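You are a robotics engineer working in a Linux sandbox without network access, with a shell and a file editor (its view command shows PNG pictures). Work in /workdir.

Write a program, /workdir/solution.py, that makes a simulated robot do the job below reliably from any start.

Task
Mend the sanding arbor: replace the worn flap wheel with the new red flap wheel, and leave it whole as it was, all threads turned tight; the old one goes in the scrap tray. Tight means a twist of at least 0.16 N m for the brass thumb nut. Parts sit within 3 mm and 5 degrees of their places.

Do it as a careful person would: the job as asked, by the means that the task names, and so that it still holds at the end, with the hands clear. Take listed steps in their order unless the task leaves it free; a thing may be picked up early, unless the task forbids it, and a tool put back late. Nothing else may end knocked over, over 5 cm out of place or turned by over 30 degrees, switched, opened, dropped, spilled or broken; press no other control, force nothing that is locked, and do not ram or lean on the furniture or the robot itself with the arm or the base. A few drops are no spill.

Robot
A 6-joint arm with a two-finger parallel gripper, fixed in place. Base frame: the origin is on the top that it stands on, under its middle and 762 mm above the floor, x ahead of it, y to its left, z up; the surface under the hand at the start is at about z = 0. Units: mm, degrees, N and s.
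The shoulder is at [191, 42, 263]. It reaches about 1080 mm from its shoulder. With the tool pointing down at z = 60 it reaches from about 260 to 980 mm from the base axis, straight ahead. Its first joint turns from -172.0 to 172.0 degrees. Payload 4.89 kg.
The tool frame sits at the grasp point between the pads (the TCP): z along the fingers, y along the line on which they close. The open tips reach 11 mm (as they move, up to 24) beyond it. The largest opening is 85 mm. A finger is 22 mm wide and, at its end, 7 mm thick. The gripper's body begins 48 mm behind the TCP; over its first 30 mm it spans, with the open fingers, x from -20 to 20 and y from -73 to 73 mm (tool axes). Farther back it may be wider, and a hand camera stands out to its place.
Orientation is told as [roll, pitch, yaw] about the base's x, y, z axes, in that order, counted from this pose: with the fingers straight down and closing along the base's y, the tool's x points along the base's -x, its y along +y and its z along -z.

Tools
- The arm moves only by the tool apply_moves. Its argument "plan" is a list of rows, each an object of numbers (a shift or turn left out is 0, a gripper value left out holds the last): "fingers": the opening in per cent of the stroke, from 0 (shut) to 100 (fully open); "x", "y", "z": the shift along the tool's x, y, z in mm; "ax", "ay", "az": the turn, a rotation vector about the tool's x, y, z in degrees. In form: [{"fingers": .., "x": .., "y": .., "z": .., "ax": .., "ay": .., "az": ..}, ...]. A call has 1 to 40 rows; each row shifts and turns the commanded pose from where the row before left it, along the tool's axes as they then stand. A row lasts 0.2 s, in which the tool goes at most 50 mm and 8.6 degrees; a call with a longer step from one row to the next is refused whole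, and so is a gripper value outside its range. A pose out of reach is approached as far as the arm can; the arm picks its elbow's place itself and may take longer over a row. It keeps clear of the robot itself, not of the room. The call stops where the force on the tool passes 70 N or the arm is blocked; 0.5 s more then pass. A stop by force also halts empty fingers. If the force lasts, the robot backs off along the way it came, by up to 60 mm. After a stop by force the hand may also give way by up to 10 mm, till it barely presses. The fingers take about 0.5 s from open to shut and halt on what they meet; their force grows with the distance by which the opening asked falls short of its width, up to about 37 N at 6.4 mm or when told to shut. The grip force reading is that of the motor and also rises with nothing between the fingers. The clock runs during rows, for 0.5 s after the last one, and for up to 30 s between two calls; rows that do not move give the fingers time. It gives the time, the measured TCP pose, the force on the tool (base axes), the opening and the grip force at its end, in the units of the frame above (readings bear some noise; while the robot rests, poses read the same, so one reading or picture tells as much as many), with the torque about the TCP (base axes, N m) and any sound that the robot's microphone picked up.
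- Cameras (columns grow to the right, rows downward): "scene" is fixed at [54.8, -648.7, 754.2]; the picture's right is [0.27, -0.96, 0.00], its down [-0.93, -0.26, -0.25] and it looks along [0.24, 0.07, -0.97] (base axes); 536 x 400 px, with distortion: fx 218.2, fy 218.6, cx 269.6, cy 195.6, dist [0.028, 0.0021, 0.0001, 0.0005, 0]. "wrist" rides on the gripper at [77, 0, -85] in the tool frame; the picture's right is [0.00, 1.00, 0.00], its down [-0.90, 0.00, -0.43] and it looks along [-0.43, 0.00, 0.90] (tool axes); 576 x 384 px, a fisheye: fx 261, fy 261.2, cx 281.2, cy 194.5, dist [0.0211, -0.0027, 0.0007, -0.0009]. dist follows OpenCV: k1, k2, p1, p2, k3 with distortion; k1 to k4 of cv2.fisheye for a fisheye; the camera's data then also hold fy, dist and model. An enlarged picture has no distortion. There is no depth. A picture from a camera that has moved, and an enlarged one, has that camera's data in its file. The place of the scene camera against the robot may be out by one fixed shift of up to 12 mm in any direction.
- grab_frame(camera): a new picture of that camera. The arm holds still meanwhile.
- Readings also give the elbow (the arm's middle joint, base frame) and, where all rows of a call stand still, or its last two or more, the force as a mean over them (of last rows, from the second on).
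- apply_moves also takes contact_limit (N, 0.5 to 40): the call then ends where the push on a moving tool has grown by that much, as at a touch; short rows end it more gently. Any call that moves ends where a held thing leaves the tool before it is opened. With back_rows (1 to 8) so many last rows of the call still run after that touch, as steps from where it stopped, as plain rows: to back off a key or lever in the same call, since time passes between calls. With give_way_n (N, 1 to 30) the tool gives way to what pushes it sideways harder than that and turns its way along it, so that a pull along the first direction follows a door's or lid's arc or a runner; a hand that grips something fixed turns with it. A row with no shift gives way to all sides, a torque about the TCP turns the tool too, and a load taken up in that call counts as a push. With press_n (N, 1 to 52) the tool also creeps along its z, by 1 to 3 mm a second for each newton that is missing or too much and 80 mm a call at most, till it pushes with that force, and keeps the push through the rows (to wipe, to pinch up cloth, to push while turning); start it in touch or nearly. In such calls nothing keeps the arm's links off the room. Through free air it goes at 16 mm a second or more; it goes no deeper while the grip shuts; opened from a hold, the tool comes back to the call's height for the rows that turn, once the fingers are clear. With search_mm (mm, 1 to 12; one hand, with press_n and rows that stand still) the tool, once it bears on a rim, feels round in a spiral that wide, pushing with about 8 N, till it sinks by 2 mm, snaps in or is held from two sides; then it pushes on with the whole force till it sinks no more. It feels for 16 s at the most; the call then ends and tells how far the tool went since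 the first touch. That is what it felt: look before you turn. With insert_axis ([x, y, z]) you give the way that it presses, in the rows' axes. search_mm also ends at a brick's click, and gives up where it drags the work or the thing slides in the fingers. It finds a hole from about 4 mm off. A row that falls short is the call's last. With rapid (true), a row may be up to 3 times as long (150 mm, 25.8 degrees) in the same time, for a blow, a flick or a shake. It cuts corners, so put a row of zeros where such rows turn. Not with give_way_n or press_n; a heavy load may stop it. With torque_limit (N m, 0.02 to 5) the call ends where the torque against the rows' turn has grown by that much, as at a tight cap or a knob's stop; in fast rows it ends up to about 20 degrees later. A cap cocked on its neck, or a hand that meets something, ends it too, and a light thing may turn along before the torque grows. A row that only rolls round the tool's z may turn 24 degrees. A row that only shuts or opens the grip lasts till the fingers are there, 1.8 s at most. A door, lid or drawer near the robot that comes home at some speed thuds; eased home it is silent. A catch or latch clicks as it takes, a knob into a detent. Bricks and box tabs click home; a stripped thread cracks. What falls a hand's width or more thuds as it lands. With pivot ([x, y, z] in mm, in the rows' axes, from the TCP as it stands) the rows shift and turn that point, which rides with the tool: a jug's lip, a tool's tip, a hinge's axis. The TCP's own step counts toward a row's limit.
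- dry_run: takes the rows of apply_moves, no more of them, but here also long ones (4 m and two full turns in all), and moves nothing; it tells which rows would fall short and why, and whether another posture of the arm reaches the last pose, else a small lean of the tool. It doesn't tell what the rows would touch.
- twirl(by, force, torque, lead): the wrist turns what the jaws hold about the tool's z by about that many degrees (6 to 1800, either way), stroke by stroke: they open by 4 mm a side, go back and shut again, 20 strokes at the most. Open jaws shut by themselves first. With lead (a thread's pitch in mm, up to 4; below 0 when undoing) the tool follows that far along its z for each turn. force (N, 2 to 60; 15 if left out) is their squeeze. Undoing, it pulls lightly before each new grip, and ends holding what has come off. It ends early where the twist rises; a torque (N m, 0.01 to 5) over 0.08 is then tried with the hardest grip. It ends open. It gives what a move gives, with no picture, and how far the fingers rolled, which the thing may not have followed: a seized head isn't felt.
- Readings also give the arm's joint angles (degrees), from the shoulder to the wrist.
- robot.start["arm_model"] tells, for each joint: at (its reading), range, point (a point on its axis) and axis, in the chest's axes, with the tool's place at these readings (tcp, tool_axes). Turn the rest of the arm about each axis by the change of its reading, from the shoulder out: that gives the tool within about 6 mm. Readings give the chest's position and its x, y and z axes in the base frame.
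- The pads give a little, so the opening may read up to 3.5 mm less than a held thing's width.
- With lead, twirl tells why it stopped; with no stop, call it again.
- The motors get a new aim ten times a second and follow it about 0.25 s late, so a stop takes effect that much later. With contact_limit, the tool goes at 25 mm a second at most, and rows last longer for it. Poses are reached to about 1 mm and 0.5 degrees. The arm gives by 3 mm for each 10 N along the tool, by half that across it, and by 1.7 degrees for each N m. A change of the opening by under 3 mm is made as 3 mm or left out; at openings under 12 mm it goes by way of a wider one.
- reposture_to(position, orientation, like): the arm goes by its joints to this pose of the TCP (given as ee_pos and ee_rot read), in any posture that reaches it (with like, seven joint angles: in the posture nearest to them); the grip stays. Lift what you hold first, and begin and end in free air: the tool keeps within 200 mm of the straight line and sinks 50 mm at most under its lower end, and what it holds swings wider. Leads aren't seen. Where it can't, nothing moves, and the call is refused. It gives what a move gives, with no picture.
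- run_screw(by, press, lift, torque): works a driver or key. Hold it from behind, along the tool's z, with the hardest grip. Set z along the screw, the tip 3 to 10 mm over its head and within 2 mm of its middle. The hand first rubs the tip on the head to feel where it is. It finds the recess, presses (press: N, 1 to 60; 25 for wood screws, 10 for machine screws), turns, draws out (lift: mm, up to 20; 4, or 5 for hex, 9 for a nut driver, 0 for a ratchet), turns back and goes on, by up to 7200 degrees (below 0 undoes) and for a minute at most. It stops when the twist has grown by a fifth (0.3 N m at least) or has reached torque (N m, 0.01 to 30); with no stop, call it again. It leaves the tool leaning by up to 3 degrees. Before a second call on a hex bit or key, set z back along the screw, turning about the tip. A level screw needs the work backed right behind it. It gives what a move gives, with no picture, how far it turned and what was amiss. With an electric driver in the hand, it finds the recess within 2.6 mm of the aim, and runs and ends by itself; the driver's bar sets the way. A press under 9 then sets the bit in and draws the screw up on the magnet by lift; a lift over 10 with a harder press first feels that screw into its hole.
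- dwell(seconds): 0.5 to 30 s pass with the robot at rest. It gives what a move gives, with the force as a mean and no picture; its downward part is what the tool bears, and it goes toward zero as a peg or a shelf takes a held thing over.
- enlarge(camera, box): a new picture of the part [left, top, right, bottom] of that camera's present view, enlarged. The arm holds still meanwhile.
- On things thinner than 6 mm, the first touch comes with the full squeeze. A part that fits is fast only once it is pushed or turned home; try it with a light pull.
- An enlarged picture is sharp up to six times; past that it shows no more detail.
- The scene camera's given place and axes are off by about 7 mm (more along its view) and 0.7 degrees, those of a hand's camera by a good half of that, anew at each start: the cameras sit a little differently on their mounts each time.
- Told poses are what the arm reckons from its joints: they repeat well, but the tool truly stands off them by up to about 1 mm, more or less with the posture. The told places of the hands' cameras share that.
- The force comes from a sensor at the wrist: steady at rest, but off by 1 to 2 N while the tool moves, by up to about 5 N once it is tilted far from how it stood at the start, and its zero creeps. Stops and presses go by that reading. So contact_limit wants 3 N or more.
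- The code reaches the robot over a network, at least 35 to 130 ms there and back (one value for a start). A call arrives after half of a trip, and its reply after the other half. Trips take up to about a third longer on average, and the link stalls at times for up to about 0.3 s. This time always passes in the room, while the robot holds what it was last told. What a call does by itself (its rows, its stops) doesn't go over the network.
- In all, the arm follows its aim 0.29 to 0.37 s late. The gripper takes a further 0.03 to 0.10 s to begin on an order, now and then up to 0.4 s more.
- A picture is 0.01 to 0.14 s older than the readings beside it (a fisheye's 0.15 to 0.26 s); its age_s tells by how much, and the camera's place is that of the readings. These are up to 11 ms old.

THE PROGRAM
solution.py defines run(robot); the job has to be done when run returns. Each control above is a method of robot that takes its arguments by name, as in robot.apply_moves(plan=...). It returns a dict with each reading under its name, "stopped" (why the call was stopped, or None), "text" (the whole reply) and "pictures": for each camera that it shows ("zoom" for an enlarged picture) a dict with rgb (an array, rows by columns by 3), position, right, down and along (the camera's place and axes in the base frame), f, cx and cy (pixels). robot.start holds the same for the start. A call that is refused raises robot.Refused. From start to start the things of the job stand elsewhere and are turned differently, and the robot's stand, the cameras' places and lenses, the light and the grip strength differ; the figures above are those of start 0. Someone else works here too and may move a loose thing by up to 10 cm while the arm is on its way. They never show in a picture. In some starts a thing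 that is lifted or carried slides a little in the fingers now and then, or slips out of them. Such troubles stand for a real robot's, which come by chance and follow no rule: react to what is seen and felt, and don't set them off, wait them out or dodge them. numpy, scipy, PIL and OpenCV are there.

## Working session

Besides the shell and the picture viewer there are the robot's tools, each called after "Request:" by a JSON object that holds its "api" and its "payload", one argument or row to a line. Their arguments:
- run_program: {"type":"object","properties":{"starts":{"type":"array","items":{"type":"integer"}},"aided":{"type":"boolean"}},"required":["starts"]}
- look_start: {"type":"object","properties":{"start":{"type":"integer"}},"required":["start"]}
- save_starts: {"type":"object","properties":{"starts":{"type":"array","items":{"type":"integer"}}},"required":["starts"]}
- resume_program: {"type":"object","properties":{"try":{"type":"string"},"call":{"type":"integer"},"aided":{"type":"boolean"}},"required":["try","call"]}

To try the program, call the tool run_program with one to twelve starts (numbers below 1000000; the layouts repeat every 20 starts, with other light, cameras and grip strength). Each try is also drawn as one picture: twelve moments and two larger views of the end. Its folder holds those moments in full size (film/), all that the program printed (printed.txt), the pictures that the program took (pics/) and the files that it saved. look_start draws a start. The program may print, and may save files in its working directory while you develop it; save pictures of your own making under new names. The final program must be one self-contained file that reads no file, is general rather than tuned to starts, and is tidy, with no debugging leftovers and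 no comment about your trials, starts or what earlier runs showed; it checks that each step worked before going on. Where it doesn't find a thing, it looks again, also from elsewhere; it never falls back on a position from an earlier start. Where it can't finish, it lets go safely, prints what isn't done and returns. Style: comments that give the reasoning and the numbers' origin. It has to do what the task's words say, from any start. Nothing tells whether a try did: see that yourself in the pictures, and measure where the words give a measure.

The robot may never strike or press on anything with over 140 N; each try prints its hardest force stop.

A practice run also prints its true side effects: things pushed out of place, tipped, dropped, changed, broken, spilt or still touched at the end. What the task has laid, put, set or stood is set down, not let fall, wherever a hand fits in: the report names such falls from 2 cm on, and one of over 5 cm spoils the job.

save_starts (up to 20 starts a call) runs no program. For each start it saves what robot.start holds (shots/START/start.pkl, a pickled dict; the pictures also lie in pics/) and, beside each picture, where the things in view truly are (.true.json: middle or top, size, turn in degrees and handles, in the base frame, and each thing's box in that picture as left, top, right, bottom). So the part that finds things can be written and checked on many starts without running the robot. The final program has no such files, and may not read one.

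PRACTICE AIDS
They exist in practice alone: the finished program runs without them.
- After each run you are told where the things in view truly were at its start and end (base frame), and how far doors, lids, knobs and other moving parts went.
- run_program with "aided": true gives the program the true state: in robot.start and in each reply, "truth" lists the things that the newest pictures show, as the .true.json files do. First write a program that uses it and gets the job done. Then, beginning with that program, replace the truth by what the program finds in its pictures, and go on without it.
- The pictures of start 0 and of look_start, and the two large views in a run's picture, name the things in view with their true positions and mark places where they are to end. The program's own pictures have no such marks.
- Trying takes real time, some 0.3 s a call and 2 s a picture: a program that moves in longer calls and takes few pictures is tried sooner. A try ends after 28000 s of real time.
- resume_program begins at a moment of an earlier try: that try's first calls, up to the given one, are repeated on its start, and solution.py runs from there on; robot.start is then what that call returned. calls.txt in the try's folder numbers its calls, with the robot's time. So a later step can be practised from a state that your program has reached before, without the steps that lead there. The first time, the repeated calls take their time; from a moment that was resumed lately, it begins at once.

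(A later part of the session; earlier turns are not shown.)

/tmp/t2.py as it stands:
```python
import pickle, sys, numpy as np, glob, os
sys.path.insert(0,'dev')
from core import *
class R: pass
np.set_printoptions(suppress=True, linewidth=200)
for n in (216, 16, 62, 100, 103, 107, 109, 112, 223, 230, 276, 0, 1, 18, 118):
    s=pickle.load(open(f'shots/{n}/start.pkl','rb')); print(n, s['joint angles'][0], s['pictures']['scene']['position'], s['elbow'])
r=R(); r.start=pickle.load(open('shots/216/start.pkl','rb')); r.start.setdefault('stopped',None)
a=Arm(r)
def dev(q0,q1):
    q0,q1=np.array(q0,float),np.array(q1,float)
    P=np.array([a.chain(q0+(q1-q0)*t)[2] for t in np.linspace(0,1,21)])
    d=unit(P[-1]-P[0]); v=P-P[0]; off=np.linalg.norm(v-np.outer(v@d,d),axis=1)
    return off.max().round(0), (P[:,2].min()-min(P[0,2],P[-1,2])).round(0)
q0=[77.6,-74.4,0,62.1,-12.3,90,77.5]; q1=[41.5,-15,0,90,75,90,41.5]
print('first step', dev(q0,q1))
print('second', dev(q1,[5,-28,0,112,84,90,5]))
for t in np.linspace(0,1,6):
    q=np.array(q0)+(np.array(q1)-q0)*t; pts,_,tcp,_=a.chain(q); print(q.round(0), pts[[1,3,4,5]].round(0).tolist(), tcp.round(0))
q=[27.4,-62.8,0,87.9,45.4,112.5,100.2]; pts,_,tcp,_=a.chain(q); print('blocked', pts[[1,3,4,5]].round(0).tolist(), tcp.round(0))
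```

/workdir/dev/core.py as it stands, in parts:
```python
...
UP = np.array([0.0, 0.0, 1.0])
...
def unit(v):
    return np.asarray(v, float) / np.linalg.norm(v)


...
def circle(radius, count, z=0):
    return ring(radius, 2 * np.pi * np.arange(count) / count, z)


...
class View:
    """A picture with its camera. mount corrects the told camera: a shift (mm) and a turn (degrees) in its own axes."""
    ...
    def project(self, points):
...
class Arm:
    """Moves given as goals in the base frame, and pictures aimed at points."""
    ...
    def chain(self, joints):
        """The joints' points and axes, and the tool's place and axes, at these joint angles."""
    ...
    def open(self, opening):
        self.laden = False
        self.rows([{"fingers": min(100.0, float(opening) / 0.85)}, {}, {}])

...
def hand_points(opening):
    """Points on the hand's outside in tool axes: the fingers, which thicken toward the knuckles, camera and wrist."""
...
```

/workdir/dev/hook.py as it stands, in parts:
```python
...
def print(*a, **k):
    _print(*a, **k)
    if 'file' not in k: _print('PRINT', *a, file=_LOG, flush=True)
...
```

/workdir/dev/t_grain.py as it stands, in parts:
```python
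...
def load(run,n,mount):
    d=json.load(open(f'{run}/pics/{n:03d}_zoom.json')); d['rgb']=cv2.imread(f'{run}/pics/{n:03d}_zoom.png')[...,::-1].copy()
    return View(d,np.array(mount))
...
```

```bash
cd /workdir && cat dev/p4_job.py
```

```text
# ---------------------------------------------------------------- the job

# How far the hand can pitch at the mat's level: one way the camera meets the mat, the other way the wrist does.
PITCHES = -40, 76
# Let go at a smaller tilt than this, the flange and the nut tip onto their feet.
TIPPING = 69
# Places for pictures of the whole mat: the hand's shift toward the back and along the mat, and its roll.
SURVEYS = (-50, 0, 0), (-30, 0, 180), (-100, 150, 0), (-100, -150, 0), (-200, 0, 0)
# Where the camera goes for a close look, in the mat's axes and per mm of its height: about 25 degrees aslant.
SLANTS = (-0.15, 0.45), (-0.15, -0.45), (-0.55, 0), (-0.5, 0.4), (-0.5, -0.4), (0.5, 0), (0.4, 0.4), (0.4, -0.4)


class Job:
    def __init__(self, robot):
        self.robot, self.arm, self.bench = robot, Arm(robot), None
        self.where, self.fallen = {}, set()
        self.stack = [SPINDLE, WORN, FLANGE, NUT]
        self.held = self.in_hand = self.overview = None
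        self.first_views, self.blocked_yaws, self.missed = [], [], []

    # ------------------------------------------------------------ the bench

    def travel(self, goal, axes=None, **options):
        """Up, across and down: at travel height nothing on the mat is in the way."""
        axes = hand_down(self.bench.yaw) if axes is None else axes
        self.arm.withdraw(CLEAR)
        goal = self.arm.nearest(goal, axes)
        if not self.arm.can(goal, axes, CLEAR):
            raise Setback("the robot is in its own way")
        self.arm.move(goal, axes, over=CLEAR, **options)

    def survey(self, place=SURVEYS[0]):
        """A picture of the whole mat. From 330 mm the camera spans it and the fingers hide only what lies behind."""
        back, along, roll = place
        self.travel(self.bench.place(back, along, 330), hand_down(self.bench.yaw + roll),
                    opening=None if self.arm.laden else 85)
        self.overview = self.arm.look()
        return self.overview

    def surveys(self, places=SURVEYS):
        """Views from further places, for what the first one hides or shows in glare."""
        for place in places:
            try:
                yield self.survey(place)
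            except Setback:
                if self.held and not self.arm.laden:
                    raise

    def find_bench(self):
        """Find the mat in the first pictures, then measure it and the tray from above."""
        arm, pictures = self.arm, list(self.robot.start["pictures"].values())
        for _ in range(4):
            for middle, heading in likely_mats(pictures):
                try:
                    arm.unfold(middle)
                    self.bench = Bench(middle, heading)
                    if self.measure_bench():
                        return
                except (Setback, self.robot.Refused) as trouble:
                    print(f"{trouble}; looking again")
            arm.move(arm.nearest(at_height(arm.tcp, 370), hand_down(0)), hand_down(yaw_of(arm.axes) + 120))
            pictures = [self.robot.grab_frame(camera=name)["pictures"][name] for name in ("scene", "wrist")]
        raise GiveUp("the mat with the tray wasn't found")

    def measure_bench(self):
        for _ in range(4):
            view, guess = next(self.surveys(), None) or self.arm.look(), self.bench
            chart = Chart(view, at_height(guess.middle, MAT_TOP), 500, 3)
            patches = chart.blobs(chart.green(), 30000)
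            if not patches:
                return False
            middle, sides, heading = cv2.minAreaRect(patches[0][:, :2].astype(np.float32))
            bench = self.bench = Bench(at_height(middle, 0), heading + 90 * (sides[0] > sides[1]), np.sort(sides) / 2)
            if gap(bench.middle, guess.middle) > 30 or abs(wrap(bench.yaw - guess.yaw)) > 10:
                continue
            bench.hue = np.median(chart.hue[chart.green() & bench.on_mat(chart.points)], 0)
            return self.tray_in(view) or any(map(self.tray_in, self.surveys(SURVEYS[1:])))
        return False

    def tray_in(self, view):
        """Whether the view shows the orange tray; its place is noted."""
        chart = Chart(view, at_height(self.bench.middle, (MAT_TOP + TRAY_RIM) / 2), 500, 3)
        for patch in chart.blobs(self.bench.coloured(chart, TRAY_HUE, 0.24), 6000):
            middle, sides, _ = cv2.minAreaRect(patch[:, :2].astype(np.float32))
            if np.abs(np.array(sides) - 2 * TRAY_HALF).max() < 40:
                self.bench.tray = at_height(middle, 0)
                return True
        return False

    def find_tray(self):
        if not any(map(self.tray_in, self.surveys())):
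            raise Setback("the tray doesn't show")

    def find_arbor(self):
        """Find the brass nut on the arbor, and use it to learn how the camera truly sits on the hand."""
        arm, bench = self.arm, self.bench
        for view in self.surveys(SURVEYS * 2):
            chart = Chart(view, at_height(bench.middle, NUT.seat + NUT.height), 400, 2)
            for patch in chart.blobs(bench.coloured(chart, NUT.hue, 0.38) & bench.on_mat(chart.points), 200)[:3]:
                guess = Pose(at_height(patch.mean(0), NUT.seat))
                guess = find_level(NUT, arm.look(guess.at(NUT.height), 50), guess, 15, standing(NUT.seat, 3))
                if guess.score < SEEN:
                    continue
                guess = Pose(at_height(guess.foot, NUT.seat))
                views = self.views_round(guess.at(NUT.height))
                mount, pose, miss = calibrate(NUT, views, guess)
                if len(views) > 4 and pose.score > CLEARLY and miss < 0.8:
                    arm.mount, bench.arbor = mount, at_height(pose.foot, 0)
                    self.where = {part: Pose(at_height(pose.foot, part.seat)) for part in self.stack}
                    self.first_views = list(self.surveys(SURVEYS[1::-1]))
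                    return
                break
        raise GiveUp("the arbor with its brass nut wasn't found")

    def views_round(self, point):
        """Views for calibration. Far and near, steep and slanting ones tell the camera's tilt from its shift,
        those from both sides tell its roll, and the half turn tells all these from the point's own place."""
        views = []
        for roll, *offset in ((0, 0, 100, 130), (0, 0, -100, 130), (0, 0, 0, 130), (0, 60, 0, 45), (0, 0, 0, 45),
                              (180, 0, 0, 45), (180, 0, 0, 130)):
            axes = hand_down(self.bench.yaw + roll)
            with contextlib.suppress(Setback):
                self.travel(point - axes @ offset, axes)
                views.append(self.arm.look(point, 30))
        return views

    # ------------------------------------------------------------ finding a part

    def stack_top(self):
        """Height of the broad top of what is on the arbor: a wheel, or the spindle's collar."""
        return FLANGE.seat if {WORN, RED} & set(self.stack) else SPINDLE.seat

    def on_spindle(self, pose):
        return gap(pose.foot, self.bench.arbor) < 5 and pose.foot[2] > HOLDER_TOP + 10 and abs(pose.axis[2]) > 0.94

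    def has_colour(self, part, pose, view):
        """Whether a ring on the part has its colour. Parts differ by 0.8 or more; mirrored orange adds up to 0.4."""
        facing = swing(UP, view.eye - part.middle(pose))
        points = part.middle(pose) + circle(0.62 * part.radius, 30, part.height / 2) @ facing.T
        colours = cv2.remap(view.rgb, view.project(points)[None].astype(np.float32), None, cv2.INTER_LINEAR)[0]
        return np.linalg.norm(np.median(hues(colours), 0) - self.bench.hue - part.hue) < 0.6

    def floors(self, part, pose):
        """Heights of what is under the part."""
        if self.on_spindle(pose):
            return np.array([part.seat if part is NUT else min(part.seat, self.stack_top())])
        return self.bench.floor(part.middle(pose) + circle(0.9 * part.radius, 8))

    def doubt(self, part, pose):
        """No part sinks into what is under it, and one off the spindle seldom lies above that."""
        above = part.lowest(pose) - self.floors(part, pose)
        if above.max() < -3:
            return -0.03 * (above.max() + 3)
        return 0 if self.on_spindle(pose) or np.abs(above).min() <= 3 else 0.04

    def close_look(self, part, middle, views):
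        """Add a slanting view of a point: some 40 degrees from the views so far, and not hidden by the arbor."""
        arm, bench, height = self.arm, self.bench, CLEAR + 15
        rise, options = height - arm.eye[2] - middle[2], []
        for count, slant in enumerate(SLANTS):
            axes = hand_down(bench.yaw + 180 * (slant[0] > 0))
            x, y, _ = bench.local(middle - axes @ arm.eye) + rise * np.r_[slant, 0]
            try:
                spot = arm.nearest(bench.place(min(x, bench.half[0] - 60), y, height), axes)
            except Setback:
                continue
            sight = spot + axes @ arm.eye - middle
            merit = min([angle(sight, view.eye - middle) for view in views] + [42]) - 1.5 * count
            if gap(middle, bench.arbor) > 15:
                line = middle + np.linspace(25 / rise, 0.6, 12)[:, None] * sight
                merit -= max(part.radius - bench.clearance(line, None, self.stack_top()), 0)
            options.append((merit - 0.01 * gap(spot, arm.tcp), spot, axes))
        for _, spot, axes in sorted(options, key=lambda option: -option[0]):
            with contextlib.suppress(Setback):
                self.travel(spot, axes, opening=85)
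                return views.append(arm.look(middle, part.radius + 35))
        raise Setback("no view of that place")

    def inspect(self, part, middle):
        """The likeliest pose of the part near a point, from two views, or from four where two leave doubt."""
        views = []
        for reach in (35, 20):
            for _ in range(2):
                self.close_look(part, middle, views)
            pose = find_any(part, views, middle, reach, lambda pose: self.doubt(part, pose))
            pose.score *= any(self.has_colour(part, pose, view) for view in views)
            middle = part.middle(pose)
            if not FAINTLY < pose.score < CLEARLY:
                break
        return pose

    def landing(self, part, points):
        """The first of some ever lower points at which the part's middle could rest, on the arbor or beside it."""
        off = np.linalg.norm((points - self.bench.arbor)[:, :2], axis=1)
        tops = np.select([off < 12, off < 33], [max(part.seat, self.stack_top()), self.stack_top()],
                         self.bench.floor(points))
        return points[np.argmax(points[:, 2] < np.maximum(tops + 0.6 * part.height, points[-1, 2] + 1))]

    def below(self, part, spot):
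        return self.landing(part, at_height(spot, 0) + np.arange(150, 0, -2)[:, None] * UP)

    def candidates(self, part, view):
        """Spots of the part's colour. Grey shows poorly, so for that, in a view taken before, spots that changed."""
        bench, mounted = self.bench, part in self.stack
        level = at_height(bench.middle, (part.seat if mounted else MAT_TOP) + 0.7 * part.height)
        chart = Chart(view, level, 600, 2)
        mask = bench.coloured(chart, part.hue, 0.3 if part in (RED, NUT) else 0.13)
        for first in self.first_views:
            if part not in (RED, NUT) and gap(view.eye, first.eye) < 5:
                ratio = np.log((chart.rgb + 12.0) / (Chart(first, level, 600, 2).rgb + 12.0))
                changed = np.linalg.norm(ratio - np.median(ratio[chart.seen], 0), axis=-1) > 0.25
                mask = changed & bench.near(chart.points) & ~bench.coloured(chart, 0, 0.12)
        spots = [patch.mean(0) for patch in chart.blobs(mask, 0.5 * part.radius ** 2)]
        if not mounted:
            shares = (np.arange(150, 0, -2)[:, None] - view.eye[2]) / (level[2] - view.eye[2])
            spots = [self.landing(part, view.eye + shares * (spot - view.eye)) for spot in spots]
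        others = [other.middle(pose) for other, pose in self.where.items() if other is not part]
        last = self.where[part].foot if part in self.where else bench.middle
        return sorted(spots, key=lambda spot: gap(spot, last) + 300 * any(gap(spot, other) < 20 for other in others))

    def guesses(self, part):
        """Where the part last was, then wherever it seems to show, then all round its last place."""
        last = part.middle(self.where[part]) if part in self.where else self.bench.middle
        tried = [last] if part in self.where else []
        yield from list(tried)
        for view in self.surveys():
            fresh = [spot for spot in self.candidates(part, view)
                     if all(np.linalg.norm(spot - other) > 22 for other in tried)][:3]
            tried += fresh
            yield from fresh
        for spot in last + np.vstack([circle(55, 6), circle(110, 12)]):
            if self.bench.near(spot):
                yield self.below(part, spot)

    def locate(self, part):
        """The part's pose. If it is on the arbor, that also tells where the arbor now stands.

        The search runs twice, as the part may be moved meanwhile; the second time, a poorer fit will do.
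        """
        for enough in (SEEN, 0.75 * SEEN):
            for guess in self.guesses(part):
                with contextlib.suppress(Setback):
                    pose = self.inspect(part, guess)
                    if pose.score > enough:
                        if part in self.stack and pose.tilt < 3 and abs(pose.foot[2] - part.seat) < 3:
                            self.bench.arbor = at_height(pose.foot, 0)
                        self.where[part] = self.rested(part, pose)
                        return self.where[part]
        raise GiveUp(f"the {part.name} wasn't found")

    def rested(self, part, pose):
        """A part that rests on a known face has that face's height, which beats what the pictures give."""
        errors = self.floors(part, pose) - part.lowest(pose)
        error = errors[np.abs(errors).argmin()]
        return Pose(pose.foot + UP * error * (abs(error) < 3.5 or errors.min() > 0), pose.axis, pose.score)

    def confirm(self, part, pose, reach):
        """The pose, corrected by a look from where the hand is; its height and tilt are kept."""
        view = self.arm.look(part.middle(pose), part.radius + 14)

        def belief(trial):
            return np.r_[np.degrees(trial.axis - pose.axis), trial.foot[2] - pose.foot[2]] / 0.3

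        seen = find_level(part, view, pose, reach, belief)
        if seen.score < self.enough(pose):
            raise Setback(f"the {part.name} is no longer where it was")
        return seen

    def recheck(self, part, pose, reach):
        """Like confirm; but a part that was missed and then found in the same place is merely hidden from here."""
        try:
            return self.confirm(part, pose, reach)
        except Setback:
            if any(np.linalg.norm(pose.foot - spot) < 4 for spot in self.missed):
< truncated lines 277-412 >
...eight(tcp, part.highest(pose) + 45))
        pose = self.recheck(part, pose, 12)
        tcp, _ = self.grip_point(part, pose, axes)
        arm.settle(at_height(tcp, arm.tcp[2]))
        self.lower_hand(part, tcp)
        return self.recheck(part, pose, 4)

    def pick(self, part, pose):
        arm, mounted = self.arm, self.on_spindle(pose)
        axes, opening = hand_down(self.bench.yaw), part.grip[1] + 18
        if not mounted or pose.tilt > 90:
            # The tray is light: a part that fell beside it may have shifted it.
            if part in self.fallen and self.bench.in_tray(pose.foot, -60):
                self.find_tray()
            clutter = self.look_round(part, pose)
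            axes, opening, room = self.plan_grip(part, pose, clutter)
            if not mounted and (room < -1 or len(self.blocked_yaws) > 1):
                self.nudge(part, pose, clutter)
                raise Setback(f"the {part.name} lay in a tight spot")
        pose = self.reach_for(part, pose, axes, opening)
        if mounted and part is NUT and pose.tilt < 90:
            pose = self.unscrew(pose)
        else:
            arm.shut()
        # The pads give by up to 3.5 mm; 2 mm more than a skew part takes would be something else between them.
        local = pose.seen_from(arm.tcp, arm.axes)
        excess = arm.opening - self.grip_point(part, pose, axes)[1]
        if not -4 < excess < 2 + 0.7 * part.height * abs(local.axis[1]):
            self.blocked_yaws.append(yaw_of(axes))
            raise Setback(f"the fingers closed to {arm.opening} mm, not on the {part.name} alone")
        # The pads centre the part; if they got down to its width, they have squared it too.
        self.held, arm.laden, self.blocked_yaws, self.missed = part, True, [], []
        self.in_hand = part.around(part.middle(local) * [1, 0, 1], local.axis * [1, excess > 1, 1])
        self.stack = [other for other in self.stack if other is not part]
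        if mounted and part.lowest(pose) < SPINDLE_TIP + 3:
            if self.sticks(SPINDLE_TIP + 6 - part.lowest(pose)):
                raise Setback(f"the {part.name} sticks on the spindle")
        elif not mounted:
            arm.rise(arm.tcp[2] + 15)
            self.measure_in_hand()

    def set_down(self, spots, merits, clutter):
        """Set the held part down, by feel and as upright as the hand can turn it, at the best of some spots."""
        arm, bench, part = self.arm, self.bench, self.held
        best = np.clip(part.upright_pitch(self.in_hand.axis), *PITCHES)
        options = []
        for yaw, pitch in itertools.product(bench.yaw + np.arange(-180, 180, 30),
                                            np.unique(np.clip(best + np.array([-30, -12, -5, 0, 5, 12]), *PITCHES))):
            axes = hand_down(yaw, pitch)
            hanging = self.in_hand.carried_by(np.zeros(3), axes)
            # A pitched finger's corner may touch the mat a few mm before the part does.
            lowest = min(part.lowest(hanging), (hand_points(round(arm.opening)) @ axes[2]).min())
            tilt = part.off_upright(hanging)
            cost = 0.6 * tilt + 25 * (tilt > TIPPING) + part.lowest(hanging) - lowest
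            cost += 0.01 * abs(wrap(yaw - yaw_of(arm.axes)))
            for spot, merit in zip(spots, merits):
                tcp = at_height(spot - part.middle(hanging), bench.floor(spot) - lowest)
                room = self.room(tcp, axes, arm.opening + 12, clutter)
                if room > 0:
                    options.append((merit + 2 * room - cost, tcp, axes))
        goal, axes = self.choose(options)
        self.travel(goal + 42 * UP, axes)
        # A part that slid in the fingers touches down early; a wheel or the tray's rim stands 30 mm high.
        if arm.move(goal + 8 * UP, step=10, contact_limit=5) and arm.tcp[2] > goal[2] + 25:
            self.overview = None
            raise Setback(f"something is in the way of the {part.name}")
        arm.move(goal - 7 * UP, step=1.5, contact_limit=4)
        if part is FLANGE and pitched(axes) and self.in_hand.carried_by(arm.tcp, axes).tilt > TIPPING:
            # The flange can't lie on its side. Drawn back with its rim pressed on the mat (9 mm make some 17 N),
            # it rolls a quarter turn at most in the pads, over its tipping point.
            arm.move(arm.tcp - 9 * UP - 30 * unit(at_height(axes[:, 2], 0)), step=1.5, contact_limit=25)
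        self.release()

    def release(self):
        """Open by 6 mm a side and get clear."""
        arm, part = self.arm, self.held
        if part:
            self.where[part], self.held = self.in_hand.carried_by(arm.tcp, arm.axes), None
            self.fallen.discard(part)
        arm.open(arm.opening + 12)
        arm.withdraw(CLEAR)

    def park(self):
        """Set the held part on a free spot of the mat, near the arbor and rather on the robot's side."""
        bench, part = self.bench, self.held
        clutter = self.clutter(part, self.overview or self.survey(), bench.middle, 380)
        spots = np.array([bench.place(x, y, 0) for x in np.arange(45 - bench.half[0], bench.half[0] - 60, 15)
                          for y in np.arange(45 - bench.half[1], bench.half[1] - 45, 15)])
        room = np.minimum.reduce([clutter.query(spots[:, :2])[0],
                                  box_distance(bench.local(spots, bench.arbor), HOLDER_HALF),
                                  box_distance(bench.local(spots, bench.tray), TRAY_HALF)])
        # A part that the hand can't stand upright may roll, and its next grip is a slanting one.
        wanted = 40 if PITCHES[0] < part.upright_pitch(self.in_hand.axis) < 60 else 75
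        merits = np.minimum(room - part.radius - wanted, 0) - 0.1 * np.linalg.norm(spots - bench.arbor, axis=1)
        merits -= 0.03 * np.linalg.norm(spots, axis=1) + 0.05 * np.abs(bench.local(spots)[:, 0])
        # The best few spots and ever fewer of the rest, in case the arm can't reach the best with a pitched hand.
        best = np.argsort(-merits)[np.unique(np.geomspace(1, len(spots) / 2, 32).astype(int)) - 1]
        self.set_down(spots[best], merits[best] - merits.max(), clutter)

    def scrap(self):
        """Set the held wheel in the tray, as near its middle as the arm reaches."""
        offsets = np.array([[x, y, 0] for x in range(-24, 25, 8) for y in range(-24, 25, 8)])
        self.set_down(self.bench.tray + offsets @ self.bench.axes.T, -0.15 * np.linalg.norm(offsets, axis=1), None)

    def mount(self):
        """Slip the held part over the spindle and down to its seat; the nut, onto its thread and tight."""
        arm, bench, part, below = self.arm, self.bench, self.held, self.stack[-1]
        axes = hand_down(bench.yaw)
        # With the hand 50 mm short of it, the arbor shows beside the held part.
        self.travel(at_height(bench.arbor, CLEAR) - 50 * axes[:, 0], axes)
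        self.measure_in_hand()
        try:
            bench.arbor = at_height(self.confirm(below, Pose(at_height(bench.arbor, below.seat)), 12).foot, 0)
        except Setback:
            self.survey()
            self.park()
            self.locate(below)
            raise
        lean = angle(self.in_hand.axis, -UP)
        if lean > 6:
            return self.park()
        if lean > 1.5:
            axes = swing(axes @ self.in_hand.axis, UP) @ axes
        hanging = axes @ self.in_hand.foot
        arm.settle(at_height(bench.arbor, SPINDLE_TIP + 5) - hanging, axes)
        if part is NUT:
            return self.screw_on(SPINDLE_TIP - hanging[2])
        seated = part.seat - hanging[2]
        for _ in range(3):
            arm.move(at_height(arm.tcp, seated - 5), step=2.5, contact_limit=6)
            if arm.tcp[2] < seated + 2.5:
                return self.release()
            arm.rows([{}] * 5, press_n=8, search_mm=4)
            # This far down it is on the spindle, even if it slid in the fingers; a look will tell if it is home.
            if arm.tcp[2] < seated + 12:
                return self.release()
        raise Setback(f"the {part.name} doesn't go down the spindle")

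    # ------------------------------------------------------------ the thread

    def sticks(self, lift):
        """Lift what is held, gently: the holder weighs 24 N and would come along. True if it doesn't follow."""
        return self.arm.move(self.arm.tcp + lift * UP, step=1.5 if lift < 10 else 5, contact_limit=10)

    def unscrew(self, pose):
        """Turn the nut up to the spindle's tip; ends holding it, free of the thread."""
        arm, height = self.arm, pose.foot[2]
        above = arm.tcp[2] - height
        for _ in range(16):
            if height < SPINDLE_TIP - 0.3:
                by = np.clip((SPINDLE_TIP - height) * 360 / PITCH, 120, 720)
                height += arm.twirl(-by, force=45, lead=-PITCH) * PITCH / 360
                continue
            if not arm.laden:
                arm.settle(at_height(self.bench.arbor, SPINDLE_TIP + above))
            arm.shut()
            held = Pose(at_height(self.bench.arbor, arm.tcp[2] - above)).seen_from(arm.tcp, arm.axes)
            if not self.sticks(7):
                return held.carried_by(arm.tcp, arm.axes)
            height -= 0.6
        raise Setback("the nut doesn't come off its thread")

    def screw_on(self, touch):
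        """Start the nut without letting go, for it would fall if the thread hadn't caught; then run it down."""
        arm = self.arm
        arm.move(at_height(arm.tcp, touch - 5), step=1.5, contact_limit=5)
        arm.rows([{"az": min(150, 168 - arm.joints[6]) / 10}] * 10, press_n=5)
        arm.aim = hand_down(yaw_of(arm.axes))
        if not self.sticks(8):
            raise Setback("the nut didn't catch the thread")
        self.where[NUT], self.held = Pose(at_height(self.bench.arbor, NUT.seat)), None
        self.fallen.discard(NUT)
        self.run_down()

    def run_down(self):
        arm = self.arm
        for _ in range(8):
            arm.twirl(720, force=30, lead=PITCH, torque=0.17)
            if arm.stopped:
                break
        self.release()

    def is_tight(self):
        """Twist the seated nut with the hardest grip, 3 degrees at a time, till it bears well over 0.16 N m."""
        arm = self.arm
        self.reach_for(NUT, self.where[NUT], hand_down(self.bench.yaw), NUT.grip[1] + 18)
        zero, borne = arm.moment, [0, 0]
        arm.shut()
        while len(borne) < 14 and min(borne[-2:]) < 0.2:
            arm.rows([{"az": 1}] * 3 + [{}] * 2)
            borne.append(arm.moment - zero)
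        return np.mean(borne[-2:]) > 0.18

    # ------------------------------------------------------------ the steps

    def recover(self):
        """After a setback: note where a lost part would have fallen, and get the hand empty and clear."""
        arm, part = self.arm, self.held
        if part and not arm.laden:
            self.where[part] = part.around(self.below(part, self.in_hand.carried_by(arm.tcp, arm.axes).foot), UP)
            self.fallen.add(part)
            self.held = None
        # A part that doesn't follow the hand is held by the arbor, so it can be let go.
        if not self.held or (arm.tcp[2] < CLEAR - 10 and self.sticks(CLEAR - arm.tcp[2])):
            return self.release()
        self.park()

    def persist(self, attempt, tries, failure):
        """Repeat an attempt until it says that all is done, with a recovery after each setback."""
        troubled = False
        for _ in range(tries):
            try:
                if troubled:
                    self.recover()
                troubled = False
                if attempt():
                    return
            except (Setback, self.robot.Refused) as trouble:
                print(f"{trouble}; looking again")
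                troubled = True
        raise GiveUp(failure)

    def bring(self, part, arrived, deliver):
        """Fetch a part until it is seen in its place. One that sits askew in the hand is first set down upright."""
        def attempt():
            pose = self.locate(part)
            if arrived(part, pose):
                return True
            self.pick(part, pose)
            if abs(part.upright_pitch(self.in_hand.axis)) < 6:
                deliver()
            else:
                self.park()
            return False

        self.persist(attempt, 24, f"the {part.name} couldn't be put in its place")

    def aside(self, part, pose):
        return part.lowest(pose) < MAT_TOP + 6 and not self.bench.in_tray(pose.foot)

    def scrapped(self, part, pose):
        """A part that fell into its place is still taken up and set down properly."""
        self.find_tray()
        lying = part.off_upright(pose) < 8 and part.lowest(pose) < TRAY_FLOOR + 5
        return self.bench.in_tray(pose.foot, 0.6 * part.radius) and lying and part not in self.fallen

    def seated(self, part, pose):
        if self.on_spindle(pose) and pose.tilt < 4 and abs(pose.foot[2] - part.seat) < 2 and part not in self.fallen:
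            self.stack += [part] * (part not in self.stack)
            return True
        return False

    def tighten(self):
        def attempt():
            self.bring(NUT, self.seated, self.mount)
            if self.is_tight():
                self.release()
                return True
            self.run_down()
            return False

        self.persist(attempt, 5, "the nut doesn't get tight")

    def check(self):
        """A last look at both ends of the job; the hand then stays high above them."""
        self.bring(WORN, self.scrapped, self.scrap)
        if not self.seated(NUT, self.locate(NUT)):
            self.tighten()
        self.arm.rise(260)

    def steps(self):
        return [("find the mat and the tray", self.find_bench),
                ("find the arbor", self.find_arbor),
                ("take off the nut", lambda: self.bring(NUT, self.aside, self.park)),
                ("take off the flange", lambda: self.bring(FLANGE, self.aside, self.park)),
                ("put the worn wheel in the tray", lambda: self.bring(WORN, self.scrapped, self.scrap)),
                ("put on the red wheel", lambda: self.bring(RED, self.seated, self.mount)),
                ("put on the flange", lambda: self.bring(FLANGE, self.seated, self.mount)),
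                ("put on the nut and turn it tight", self.tighten),
                ("check the whole", self.check)]


def run(robot):
    job = Job(robot)
    steps = job.steps()
    try:
        while steps:
            steps[0][1]()
            steps.pop(0)
        print("The arbor has the red wheel, its nut is tight, and the worn wheel lies in the tray.")
    except Exception as trouble:
        # Whatever the trouble, a held part is set down and the hand gets clear.
        print(f"Stopped: {trouble}. Not done: {', '.join(name for name, _ in steps)}.")
        for _ in range(3):
            with contextlib.suppress(Setback, robot.Refused):
                return job.recover()
```

```bash
cd /workdir && python /tmp/t2.py; python - <<'E'
import pickle, numpy as np
s=pickle.load(open('/workdir/shots/216/start.pkl','rb'))
for k,v in s['arm_model'].items(): print(k, v)
for n in (216, 16, 62, 100, 103, 107, 109, 112, 223, 230, 276, 0,1,2,3,4,5,6,7,8,9,10,11,12,13,14,15,17,18,19):
    s=pickle.load(open(f'/workdir/shots/{n}/start.pkl','rb')); print(n, s['joint angles'], s['ee_pos'])
E
ls shots | wc -l
```

```text
216 77.6 [ 386.4 -505.2  599.8] [-37.9, -413.0, 253.9]
16 82.0 [391.  632.3 770.2] [-6.1, -420.1, 253.0]
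62 81.7 [220.5 479.9 613.7] [-8.1, -419.0, 253.0]
100 73.5 [ 387.2 -652.8  758.4] [-68.0, -405.2, 254.9]
103 77.8 [402.2 629.9 613.5] [-36.9, -413.9, 253.9]
107 83.8 [387.9 485.  767.7] [6.8, -421.9, 253.1]
109 79.6 [ 389.7 -502.6  756.7] [-24.0, -417.1, 253.0]
112 72.5 [ 40.4 632.6 769.9] [-74.1, -402.7, 255.1]
223 84.0 [407.4 633.1 765.6] [8.0, -422.1, 252.1]
230 83.4 [393.  482.2 767.4] [4.0, -421.1, 251.9]
276 76.3 [ 54.9 480.8 770.3] [-46.9, -410.9, 253.8]
0 -72.2 [  54.8 -648.7  754.2] [42.9, 77.0, 681.2]
1 -64.5 [ 225.8 -648.9  754.5] [79.0, -23.1, 687.0]
18 37.9 [ 58.4 493.9 596.5] [27.0, -16.9, 685.9]
118 23.1 [ 56.4 493.5 755.8] [127.8, 37.0, 680.8]
first step (np.float64(181.0), np.float64(0.0))
second (np.float64(17.0), np.float64(0.0))
[ 78. -74.   0.  62. -12.  90.  78.] [[-75.0, 30.0, 263.0], [-35.0, -398.0, 377.0], [-53.0, -480.0, 760.0], [-177.0, -453.0, 760.0]] [-155. -355.  518.]
[ 70. -63.   0.  68.   5.  90.  70.] [[-70.0, 46.0, 263.0], [-73.0, -353.0, 459.0], [-61.0, -320.0, 850.0], [-181.0, -277.0, 850.0]] [-147. -183.  607.]
[ 63. -51.   0.  73.  23.  90.  63.] [[-63.0, 62.0, 263.0], [-95.0, -290.0, 533.0], [-26.0, -156.0, 894.0], [-140.0, -98.0, 894.0]] [-95.  -9. 652.]
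[ 56. -39.   0.  79.  40.  90.  56.] [[-54.0, 77.0, 263.0], [-95.0, -217.0, 594.0], [47.0, -7.0, 894.0], [-59.0, 64.0, 894.0]] [ -3. 146. 652.]
[ 49. -27.   0.  84.  58.  90.  49.] [[-44.0, 91.0, 263.0], [-72.0, -140.0, 642.0], [146.0, 109.0, 852.0], [51.0, 193.0, 852.0]] [117. 268. 610.]
[ 42. -15.   0.  90.  75.  90.  42.] [[-31.0, 103.0, 263.0], [-27.0, -68.0, 673.0], [257.0, 183.0, 775.0], [172.0, 278.0, 775.0]] [247. 344. 533.]
blocked [[-4.0, 122.0, 263.0], [-279.0, -168.0, 457.0], [-131.0, -91.0, 812.0], [-190.0, 22.0, 812.0]] [  5.  18. 637.]
at [77.56, -91.22, 0.0, 81.09, -10.08, 90.08, 77.5]
range [[-170.0, 170.0], [-95.0, 112.0], [0.0, 0.0], [2.0, 164.0], [-66.0, 273.0], [-170.0, 170.0], [-175.0, 175.0]]
point [[60.0, 0.0, 0.0], [-74.8, 29.7, 0.0], [-74.8, 29.7, 0.0], [-38.4, -413.4, -9.0], [-53.2, -480.7, 376.9], [-177.3, -453.3, 376.9], [-155.6, -355.6, 277.0]]
axis [[0.0, 0.0, 1.0], [-0.9765, 0.2155, 0.0], [0.0, 0.0, 0.0], [-0.9765, 0.2155, 0.0], [0.9765, -0.2155, 0.0], [-0.2155, -0.9765, -0.0007], [0.0016, 0.0004, -1.0]]
slides [False, False, False, False, False, False, False]
tcp [-155.3, -355.6, 134.9]
tool_axes [[-1.0, -0.0009, -0.0016], [-0.0009, 1.0, 0.0004], [0.0016, 0.0004, -1.0]]
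216 [77.6, -91.2, 0.0, 81.1, -10.1, 90.1, 77.5] [-155.4, -355.7, 397.9]
16 [82.0, -91.4, 0.0, 81.9, -9.4, 90.0, 82.1] [-126.7, -367.0, 397.3]
62 [81.7, -91.4, 0.0, 81.9, -9.5, 90.0, 81.7] [-128.9, -366.0, 397.3]
100 [73.5, -91.1, 0.0, 80.5, -10.7, 90.0, 73.5] [-181.6, -343.1, 397.7]
103 [77.8, -91.3, 0.0, 81.1, -10.0, 89.9, 77.8] [-154.6, -356.0, 397.7]
107 [83.8, -91.4, 0.0, 82.4, -9.2, 90.0, 83.6] [-115.3, -370.1, 397.5]
109 [79.6, -91.3, 0.0, 81.6, -9.8, 90.0, 79.6] [-142.4, -360.6, 397.6]
112 [72.5, -91.1, 0.0, 80.3, -10.8, 90.0, 72.6] [-187.2, -339.7, 398.0]
223 [84.0, -91.5, 0.0, 82.3, -9.1, 90.0, 84.1] [-113.9, -371.0, 396.9]
230 [83.4, -91.5, 0.0, 82.2, -9.2, 90.0, 83.4] [-117.8, -369.6, 396.8]
276 [76.3, -91.2, 0.0, 81.0, -10.2, 90.0, 76.3] [-163.7, -351.6, 397.6]
0 [-72.2, -10.6, 0.0, 110.6, 100.0, 90.0, -72.2] [312.2, -347.4, 370.6]
1 [-64.5, 4.0, 0.0, 101.1, 105.1, 90.0, -64.5] [399.3, -400.9, 343.1]
2 [-60.7, -4.5, 0.0, 113.4, 108.9, 90.0, -60.7] [391.0, -316.1, 317.6]
3 [-68.7, 7.7, 0.0, 100.1, 107.7, 90.1, -68.6] [377.8, -445.0, 322.3]
4 [-99.7, -1.2, 0.0, 107.1, 105.8, 90.0, -99.7] [113.6, -483.8, 338.9]
5 [-107.4, 10.5, 0.0, 101.2, 111.7, 90.0, -107.3] [26.3, -556.6, 294.1]
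6 [-102.6, 12.6, 0.0, 87.0, 99.7, 90.0, -102.6] [65.0, -595.0, 370.3]
7 [-72.4, 8.4, 0.0, 92.9, 101.2, 90.0, -72.4] [352.7, -480.5, 365.0]
8 [-65.9, 7.7, 0.0, 99.3, 107.0, 90.0, -65.9] [399.6, -430.8, 327.9]
9 [-59.7, 0.6, 0.0, 101.7, 102.3, 90.0, -59.6] [421.1, -353.0, 362.3]
10 [-107.8, 10.3, 0.0, 99.2, 109.4, 90.0, -107.6] [21.3, -560.0, 308.6]
11 [-117.1, 43.1, 0.0, 52.9, 96.0, 90.0, -117.1] [-175.9, -755.7, 290.1]
12 [-102.4, 3.7, 0.0, 101.8, 105.5, 90.0, -102.4] [81.9, -522.2, 340.8]
13 [-89.9, -5.7, 0.0, 116.6, 110.9, 90.0, -89.9] [195.0, -423.6, 303.9]
14 [-89.1, 17.0, 0.0, 88.0, 105.1, 90.0, -89.1] [203.5, -601.0, 325.5]
15 [-88.1, -2.4, 0.0, 107.0, 104.6, 90.0, -88.1] [209.0, -456.9, 347.0]
17 [-99.4, 18.3, 0.0, 83.5, 101.8, 90.0, -99.3] [91.3, -631.0, 344.3]
18 [37.9, -4.9, 0.0, 118.0, 113.1, 90.0, 37.8] [312.4, 365.9, 290.6]
19 [-75.9, -3.5, 0.0, 116.7, 113.2, 90.0, -75.9] [295.9, -388.9, 290.9]
60
```

```bash
cd /workdir && ls runs | tail -30; ls runs/*start216* | head -40; grep -h "repos" runs/04*/log.txt | head -40
```

```text
037_start201
037_start202
037_start203
037_start204
037_start205
037_start206
037_start207
037_start208
037_start209
038_start210
038_start211
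038_start212
038_start213
038_start214
038_start215
038_start216
038_start217
038_start218
038_start219
040_start112
040_start216
040_start223
040_start276
041_start216
042_start0
042_start221
042_start222
042_start224
043_start12
043_start14
runs/038_start216:
calls.txt
film
film.png
pics
printed.txt
solution.py

runs/040_start216:
calls.txt
film
film.png
log.txt
pics
printed.txt
solution.py

runs/041_start216:
calls.txt
film
film.png
printed.txt
solution.py
```

```bash
cd /workdir && cat > /tmp/t3.py <<'E'
import pickle, sys, numpy as np
sys.path.insert(0,'dev')
from core import *
class R: pass
np.set_printoptions(suppress=True, linewidth=200)
r=R(); r.start=pickle.load(open('shots/112/start.pkl','rb')); r.start.setdefault('stopped',None)
a=Arm(r)
MAST=np.array([-180,-145])
def bodies(q):
    pts,ax,tcp,axes=a.chain(q)
    lat=ax[1]; sh=pts[1]; el=pts[3]; w1=pts[4]; w2=pts[5]
    elu=el+lat*((sh-el)@lat)
    seg=lambda p,q_,rad:[(p+(q_-p)*t,rad) for t in np.linspace(0,1,12)]
    out={'upper':seg(sh,elu,50),'elbow':seg(el-lat*10,elu+lat*10,60),'fore':seg(el,w1,45),'wrist':seg(w1,w2,55)+seg(w2,tcp+UP*100,55)}
    out['hand']=[(tcp+axes@p,0) for p in hand_points(85)]
    return out
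def check(path):
    for q0,q1 in zip(path,path[1:]):
        q0,q1=np.array(q0,float),np.array(q1,float); worst={}; xmax=-1e9; zmax=0; zmin=1e9
        for t in np.linspace(0,1,21):
            for k,b in bodies(q0+(q1-q0)*t).items():
                d=min(np.linalg.norm(p[:2]-MAST)-rad-28 for p,rad in b); worst[k]=min(worst.get(k,1e9),d)
                xmax=max(xmax,max(p[0]+rad for p,rad in b)); zmax=max(zmax,max(p[2]+rad for p,rad in b))
                if k=='hand': zmin=min(zmin,min(p[2] for p,_ in b))
        P=np.array([a.chain(q0+(q1-q0)*t)[2] for t in np.linspace(0,1,21)])
        d=unit(P[-1]-P[0]); v=P-P[0]; off=np.linalg.norm(v-np.outer(v@d,d),axis=1).max()
        print(q1[[0,1,3,6]], {k:int(v) for k,v in worst.items()}, 'xmax %d zmax %d zmin %d off %d'%(xmax,zmax,zmin,off), P[-1].round())
L=lambda b,s,e,j=0:[b,s,0,e,s+e,90,j]
print('old'); check([L(72.5,-91,80,72.5),L(72.5,-74,62,72.5),L(41.5,-15,90,41.5),L(5,-28,112,5),L(-31,-28,112,-31),L(-67,-28,112,-67),L(-100,-28,112,-100)])
print('new'); check([L(72.5,-74,62,72.5),L(108,-74,62),L(108,-52,72),L(108,-28,84),L(108,-3,100),L(72,-3,100),L(40,-8,112),L(5,-28,120),L(-31,-28,120),L(-67,-28,120),L(-100,-28,120)])
E
python /tmp/t3.py
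```

```text
old
[ 72.5 -74.   62.   72.5] {'upper': -29, 'elbow': 113, 'fore': 193, 'wrist': 103, 'hand': 78} xmax 0 zmax 821 zmin 387 off 4 [-185. -332.  521.]
[ 41.5 -15.   90.   41.5] {'upper': -70, 'elbow': -81, 'fore': 20, 'wrist': -67, 'hand': -25} xmax 311 zmax 958 zmin 510 off 168 [247. 344. 533.]
[  5. -28. 112.   5.] {'upper': 109, 'elbow': 31, 'fore': 52, 'wrist': 377, 'hand': 475} xmax 397 zmax 832 zmin 426 off 17 [337. 159. 437.]
[-31. -28. 112. -31.] {'upper': 188, 'elbow': 43, 'fore': 67, 'wrist': 327, 'hand': 434} xmax 439 zmax 737 zmin 426 off 15 [378. -35. 437.]
[-67. -28. 112. -67.] {'upper': 307, 'elbow': 166, 'fore': 181, 'wrist': 238, 'hand': 346} xmax 437 zmax 737 zmin 426 off 15 [ 297. -215.  437.]
[-100.  -28.  112. -100.] {'upper': 316, 'elbow': 275, 'fore': 145, 'wrist': 135, 'hand': 234} xmax 356 zmax 737 zmin 426 off 13 [ 142. -309.  437.]
new
[108. -74.  62.   0.] {'upper': -29, 'elbow': 113, 'fore': 193, 'wrist': 103, 'hand': 78} xmax 259 zmax 821 zmin 510 off 19 [  53. -412.  521.]
[108. -52.  72.   0.] {'upper': 56, 'elbow': 210, 'fore': 226, 'wrist': 60, 'hand': 32} xmax 259 zmax 950 zmin 510 off 19 [ -36. -137.  651.]
[108. -28.  84.   0.] {'upper': 56, 'elbow': 96, 'fore': 192, 'wrist': 55, 'hand': 30} xmax 226 zmax 959 zmin 604 off 22 [-137.  173.  615.]
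[108.  -3. 100.   0.] {'upper': 56, 'elbow': 37, 'fore': 192, 'wrist': 151, 'hand': 193} xmax 184 zmax 915 zmin 386 off 25 [-212.  402.  398.]
[ 72.  -3. 100.   0.] {'upper': 63, 'elbow': 43, 'fore': 186, 'wrist': 369, 'hand': 415} xmax 221 zmax 747 zmin 386 off 23 [ 77. 485. 398.]
[ 40.  -8. 112.   0.] {'upper': 117, 'elbow': 105, 'fore': 147, 'wrist': 497, 'hand': 543} xmax 363 zmax 747 zmin 336 off 17 [296. 373. 347.]
[  5. -28. 120.   0.] {'upper': 151, 'elbow': 39, 'fore': 61, 'wrist': 379, 'hand': 473} xmax 401 zmax 743 zmin 336 off 19 [339. 159. 382.]
[-31. -28. 120.   0.] {'upper': 188, 'elbow': 43, 'fore': 67, 'wrist': 328, 'hand': 456} xmax 441 zmax 698 zmin 371 off 15 [379. -36. 382.]
[-67. -28. 120.   0.] {'upper': 307, 'elbow': 166, 'fore': 181, 'wrist': 239, 'hand': 376} xmax 439 zmax 698 zmin 371 off 15 [ 297. -217.  382.]
[-100.  -28.  120.    0.] {'upper': 316, 'elbow': 275, 'fore': 145, 'wrist': 135, 'hand': 250} xmax 379 zmax 698 zmin 371 off 13 [ 141. -311.  382.]
```

```bash
cd /workdir && cat runs/040_start112/log.txt | head; cat runs/040_start112/printed.txt | head -20; ls runs/043_start12/ runs/043_start12/pics
```

```text
first 72.6 last -79 [ 72.6 -74.2   0.   61.1 -13.1  90.   72.6] [-186.9 -339.6  518.4]
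ok 35 -15 90 [286 320 533] [35 -15 0 90 75 90 35] t 6.4 None
ok -3 -28 112 [357 118 437] [-3 -28 0 112 84 90 -3] t 8.0 None
ok -41 -28 112 [367 -89 437] [-41 -28 0 112 84 90 -41] t 9.7 None
ok -79 -28 112 [248 -258 437] [-79 -28 0 112 84 90 -79] t 11.3 None
runs/043_start12/:
calls.txt
film
film.png
log.txt
pics
printed.txt
solution.py
views.pkl

runs/043_start12/pics:
000_scene.json
000_scene.png
000_wrist.json
000_wrist.png
```

```bash
cd /workdir && ls shots/112 shots/112/pics; python - <<'E'
import json,glob
for f in glob.glob('/workdir/shots/112/pics/*scene.true.json'):
    for t in json.load(open(f)): print(t)
E
```

```text
shots/112:
pics
start.pkl

shots/112/pics:
000_scene.json
000_scene.png
000_scene.true.json
000_wrist.json
000_wrist.png
000_wrist.true.json
time_s
things
```

View /workdir/runs/040_start112/film.png

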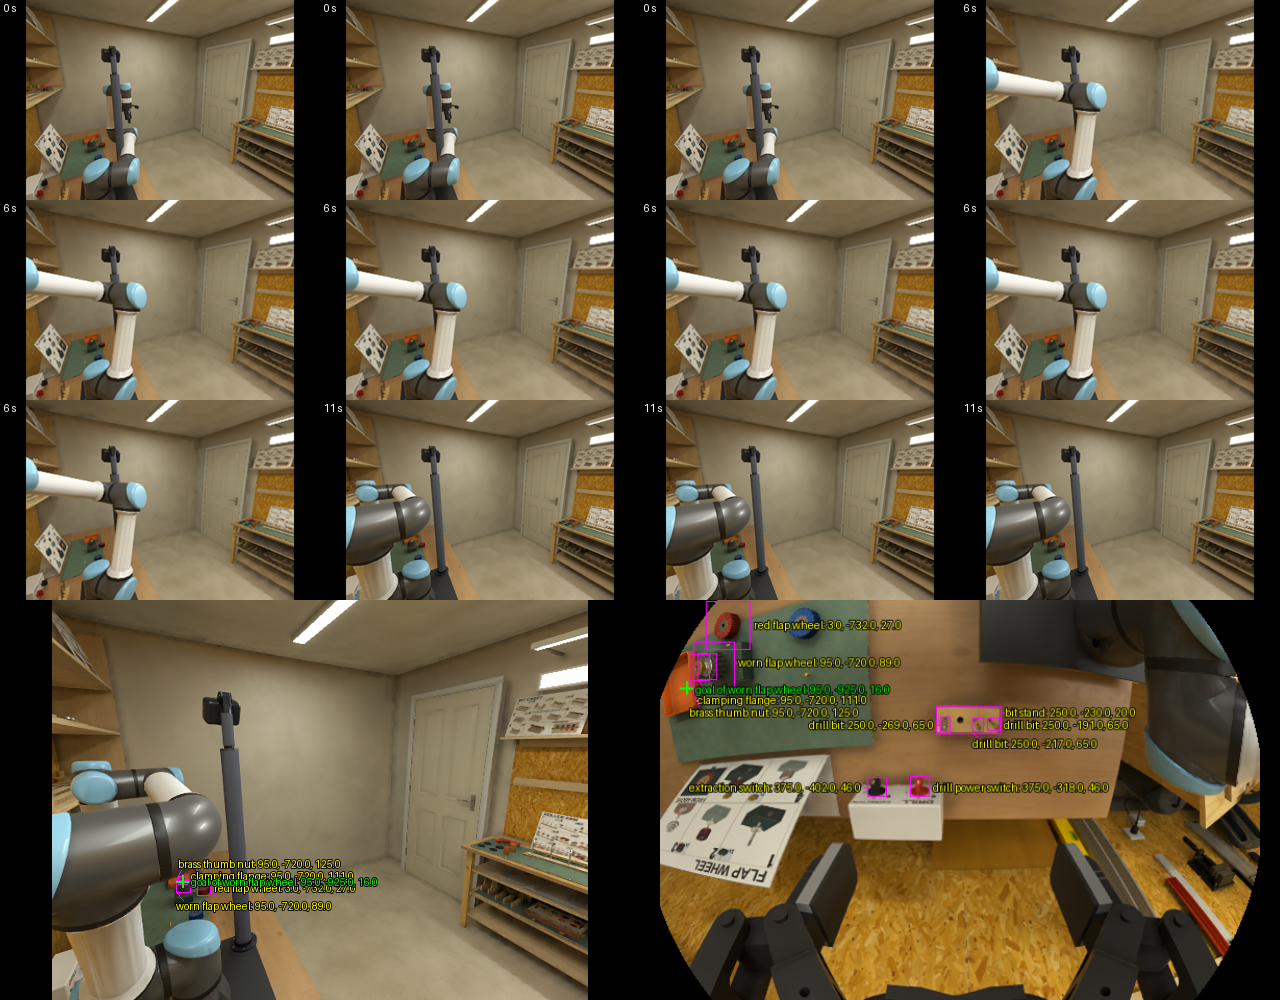

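```bash
cd /workdir && python - <<'E'
from PIL import Image
a=Image.open('shots/112/pics/000_scene.png').resize((1072,800)); a.save('/tmp/s112.png')
E
cat shots/112/pics/000_scene.json; ls runs/040_start112/film; cat dev/h_mast.py
```

```text
{"position": [40.4, 632.6, 769.9], "right": [-0.8759, 0.4825, 0.0], "down": [0.0929, 0.1686, -0.9813], "along": [-0.4735, -0.8595, -0.1925], "f": 252.0, "cx": 269.6, "cy": 195.6, "fy": 252.3, "dist": [0.028, 0.0021, 0.0001, 0.0005, 0], "model": "radial", "age_s": 0.035}00_0s.png
01_0s.png
02_0s.png
03_6s.png
04_6s.png
05_6s.png
06_6s.png
07_6s.png
08_6s.png
09_11s.png
10_11s.png
11_11s.png

def run(robot):
    arm = Arm(robot)
    import pickle
    out = []
    def shot(name):
        v = arm.look(); cv2.imwrite(name + '.png', v.rgb[..., ::-1]); out.append(v.data)
    arm.move(np.array([150., -480, 450]), hand_down(180))
    for i, (at, yaw, pitch) in enumerate((((200, -480, 500), 180, 85), ((200, -400, 550), 215, 100), ((150, -400, 550), 250, 100))):
        if arm.can(np.array(at, float), hand_down(yaw, pitch)):
            arm.move(np.array(at, float), hand_down(yaw, pitch)); shot('b%d' % i)
        else: _print('no', i)
        pickle.dump(out, open('views.pkl', 'wb'))
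```

View /tmp/s112.png

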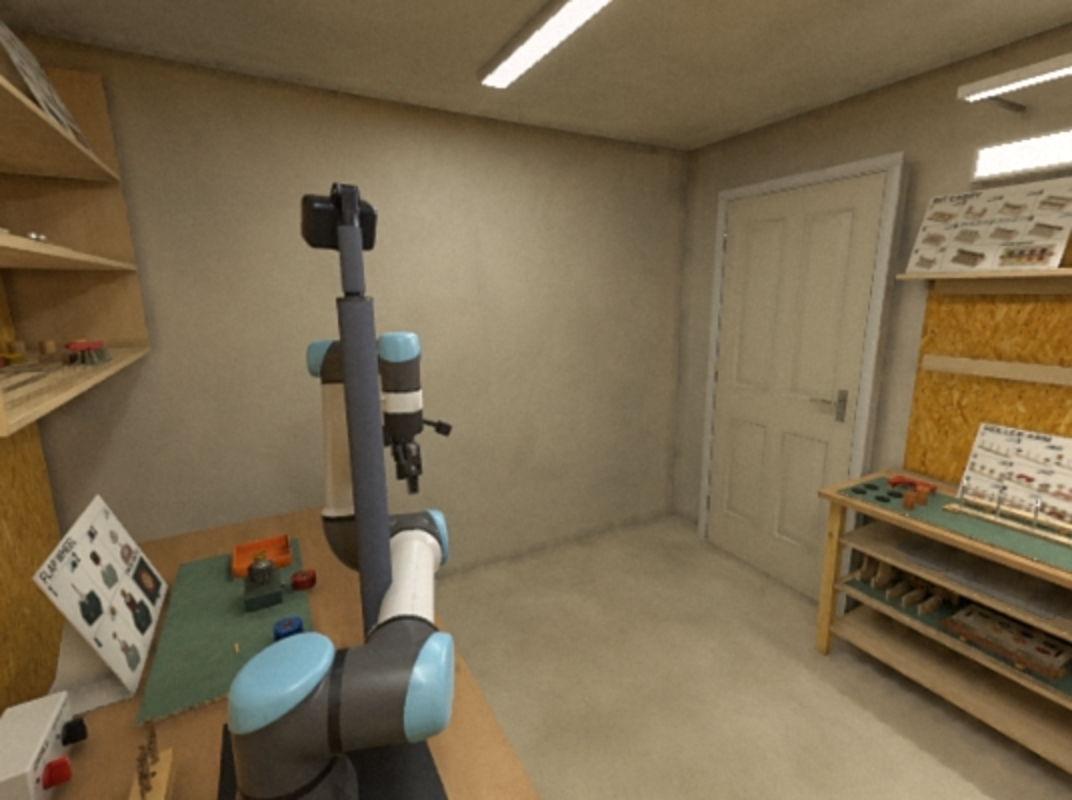

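```bash
cd /workdir && cat > /tmp/t4.py <<'E'
import pickle, sys, numpy as np, cv2
sys.path.insert(0,'dev')
from core import *
class R: pass
ims=[]
for n in (112,216,16,62,100,103,107,109,223,230,276,18):
    r=R(); r.start=pickle.load(open(f'shots/{n}/start.pkl','rb')); r.start.setdefault('stopped',None)
    a=Arm(r); v=View(r.start['pictures']['scene']); im=np.ascontiguousarray(v.rgb[...,::-1])
    def line(p,q,c):
        P=np.linspace(p,q,30); 
        ok=((P-v.eye)@v.axes[:,2])>50
        uv=v.project(P[ok])
        for u in uv:
            if np.abs(u).max()<2000: cv2.circle(im,tuple(int(x) for x in u),1,c,-1)
    line(np.array([-180,-145,0.]),np.array([-180,-145,1000.]),(0,0,255))
    pts,_,tcp,_=a.chain(a.joints)
    P=[np.array([60,0,0.]),np.array([60,0,263.])]+list(pts[[1,3,4,5]])+[tcp]
    for p,q in zip(P,P[1:]): line(p,q,(0,255,0))
    cv2.putText(im,str(n),(5,20),0,0.7,(255,255,255),2); ims.append(im)
cv2.imwrite('/tmp/m.png',np.vstack([np.hstack(ims[i:i+3]) for i in range(0,12,3)]))
E
python /tmp/t4.py
```

```text
(no output)
```

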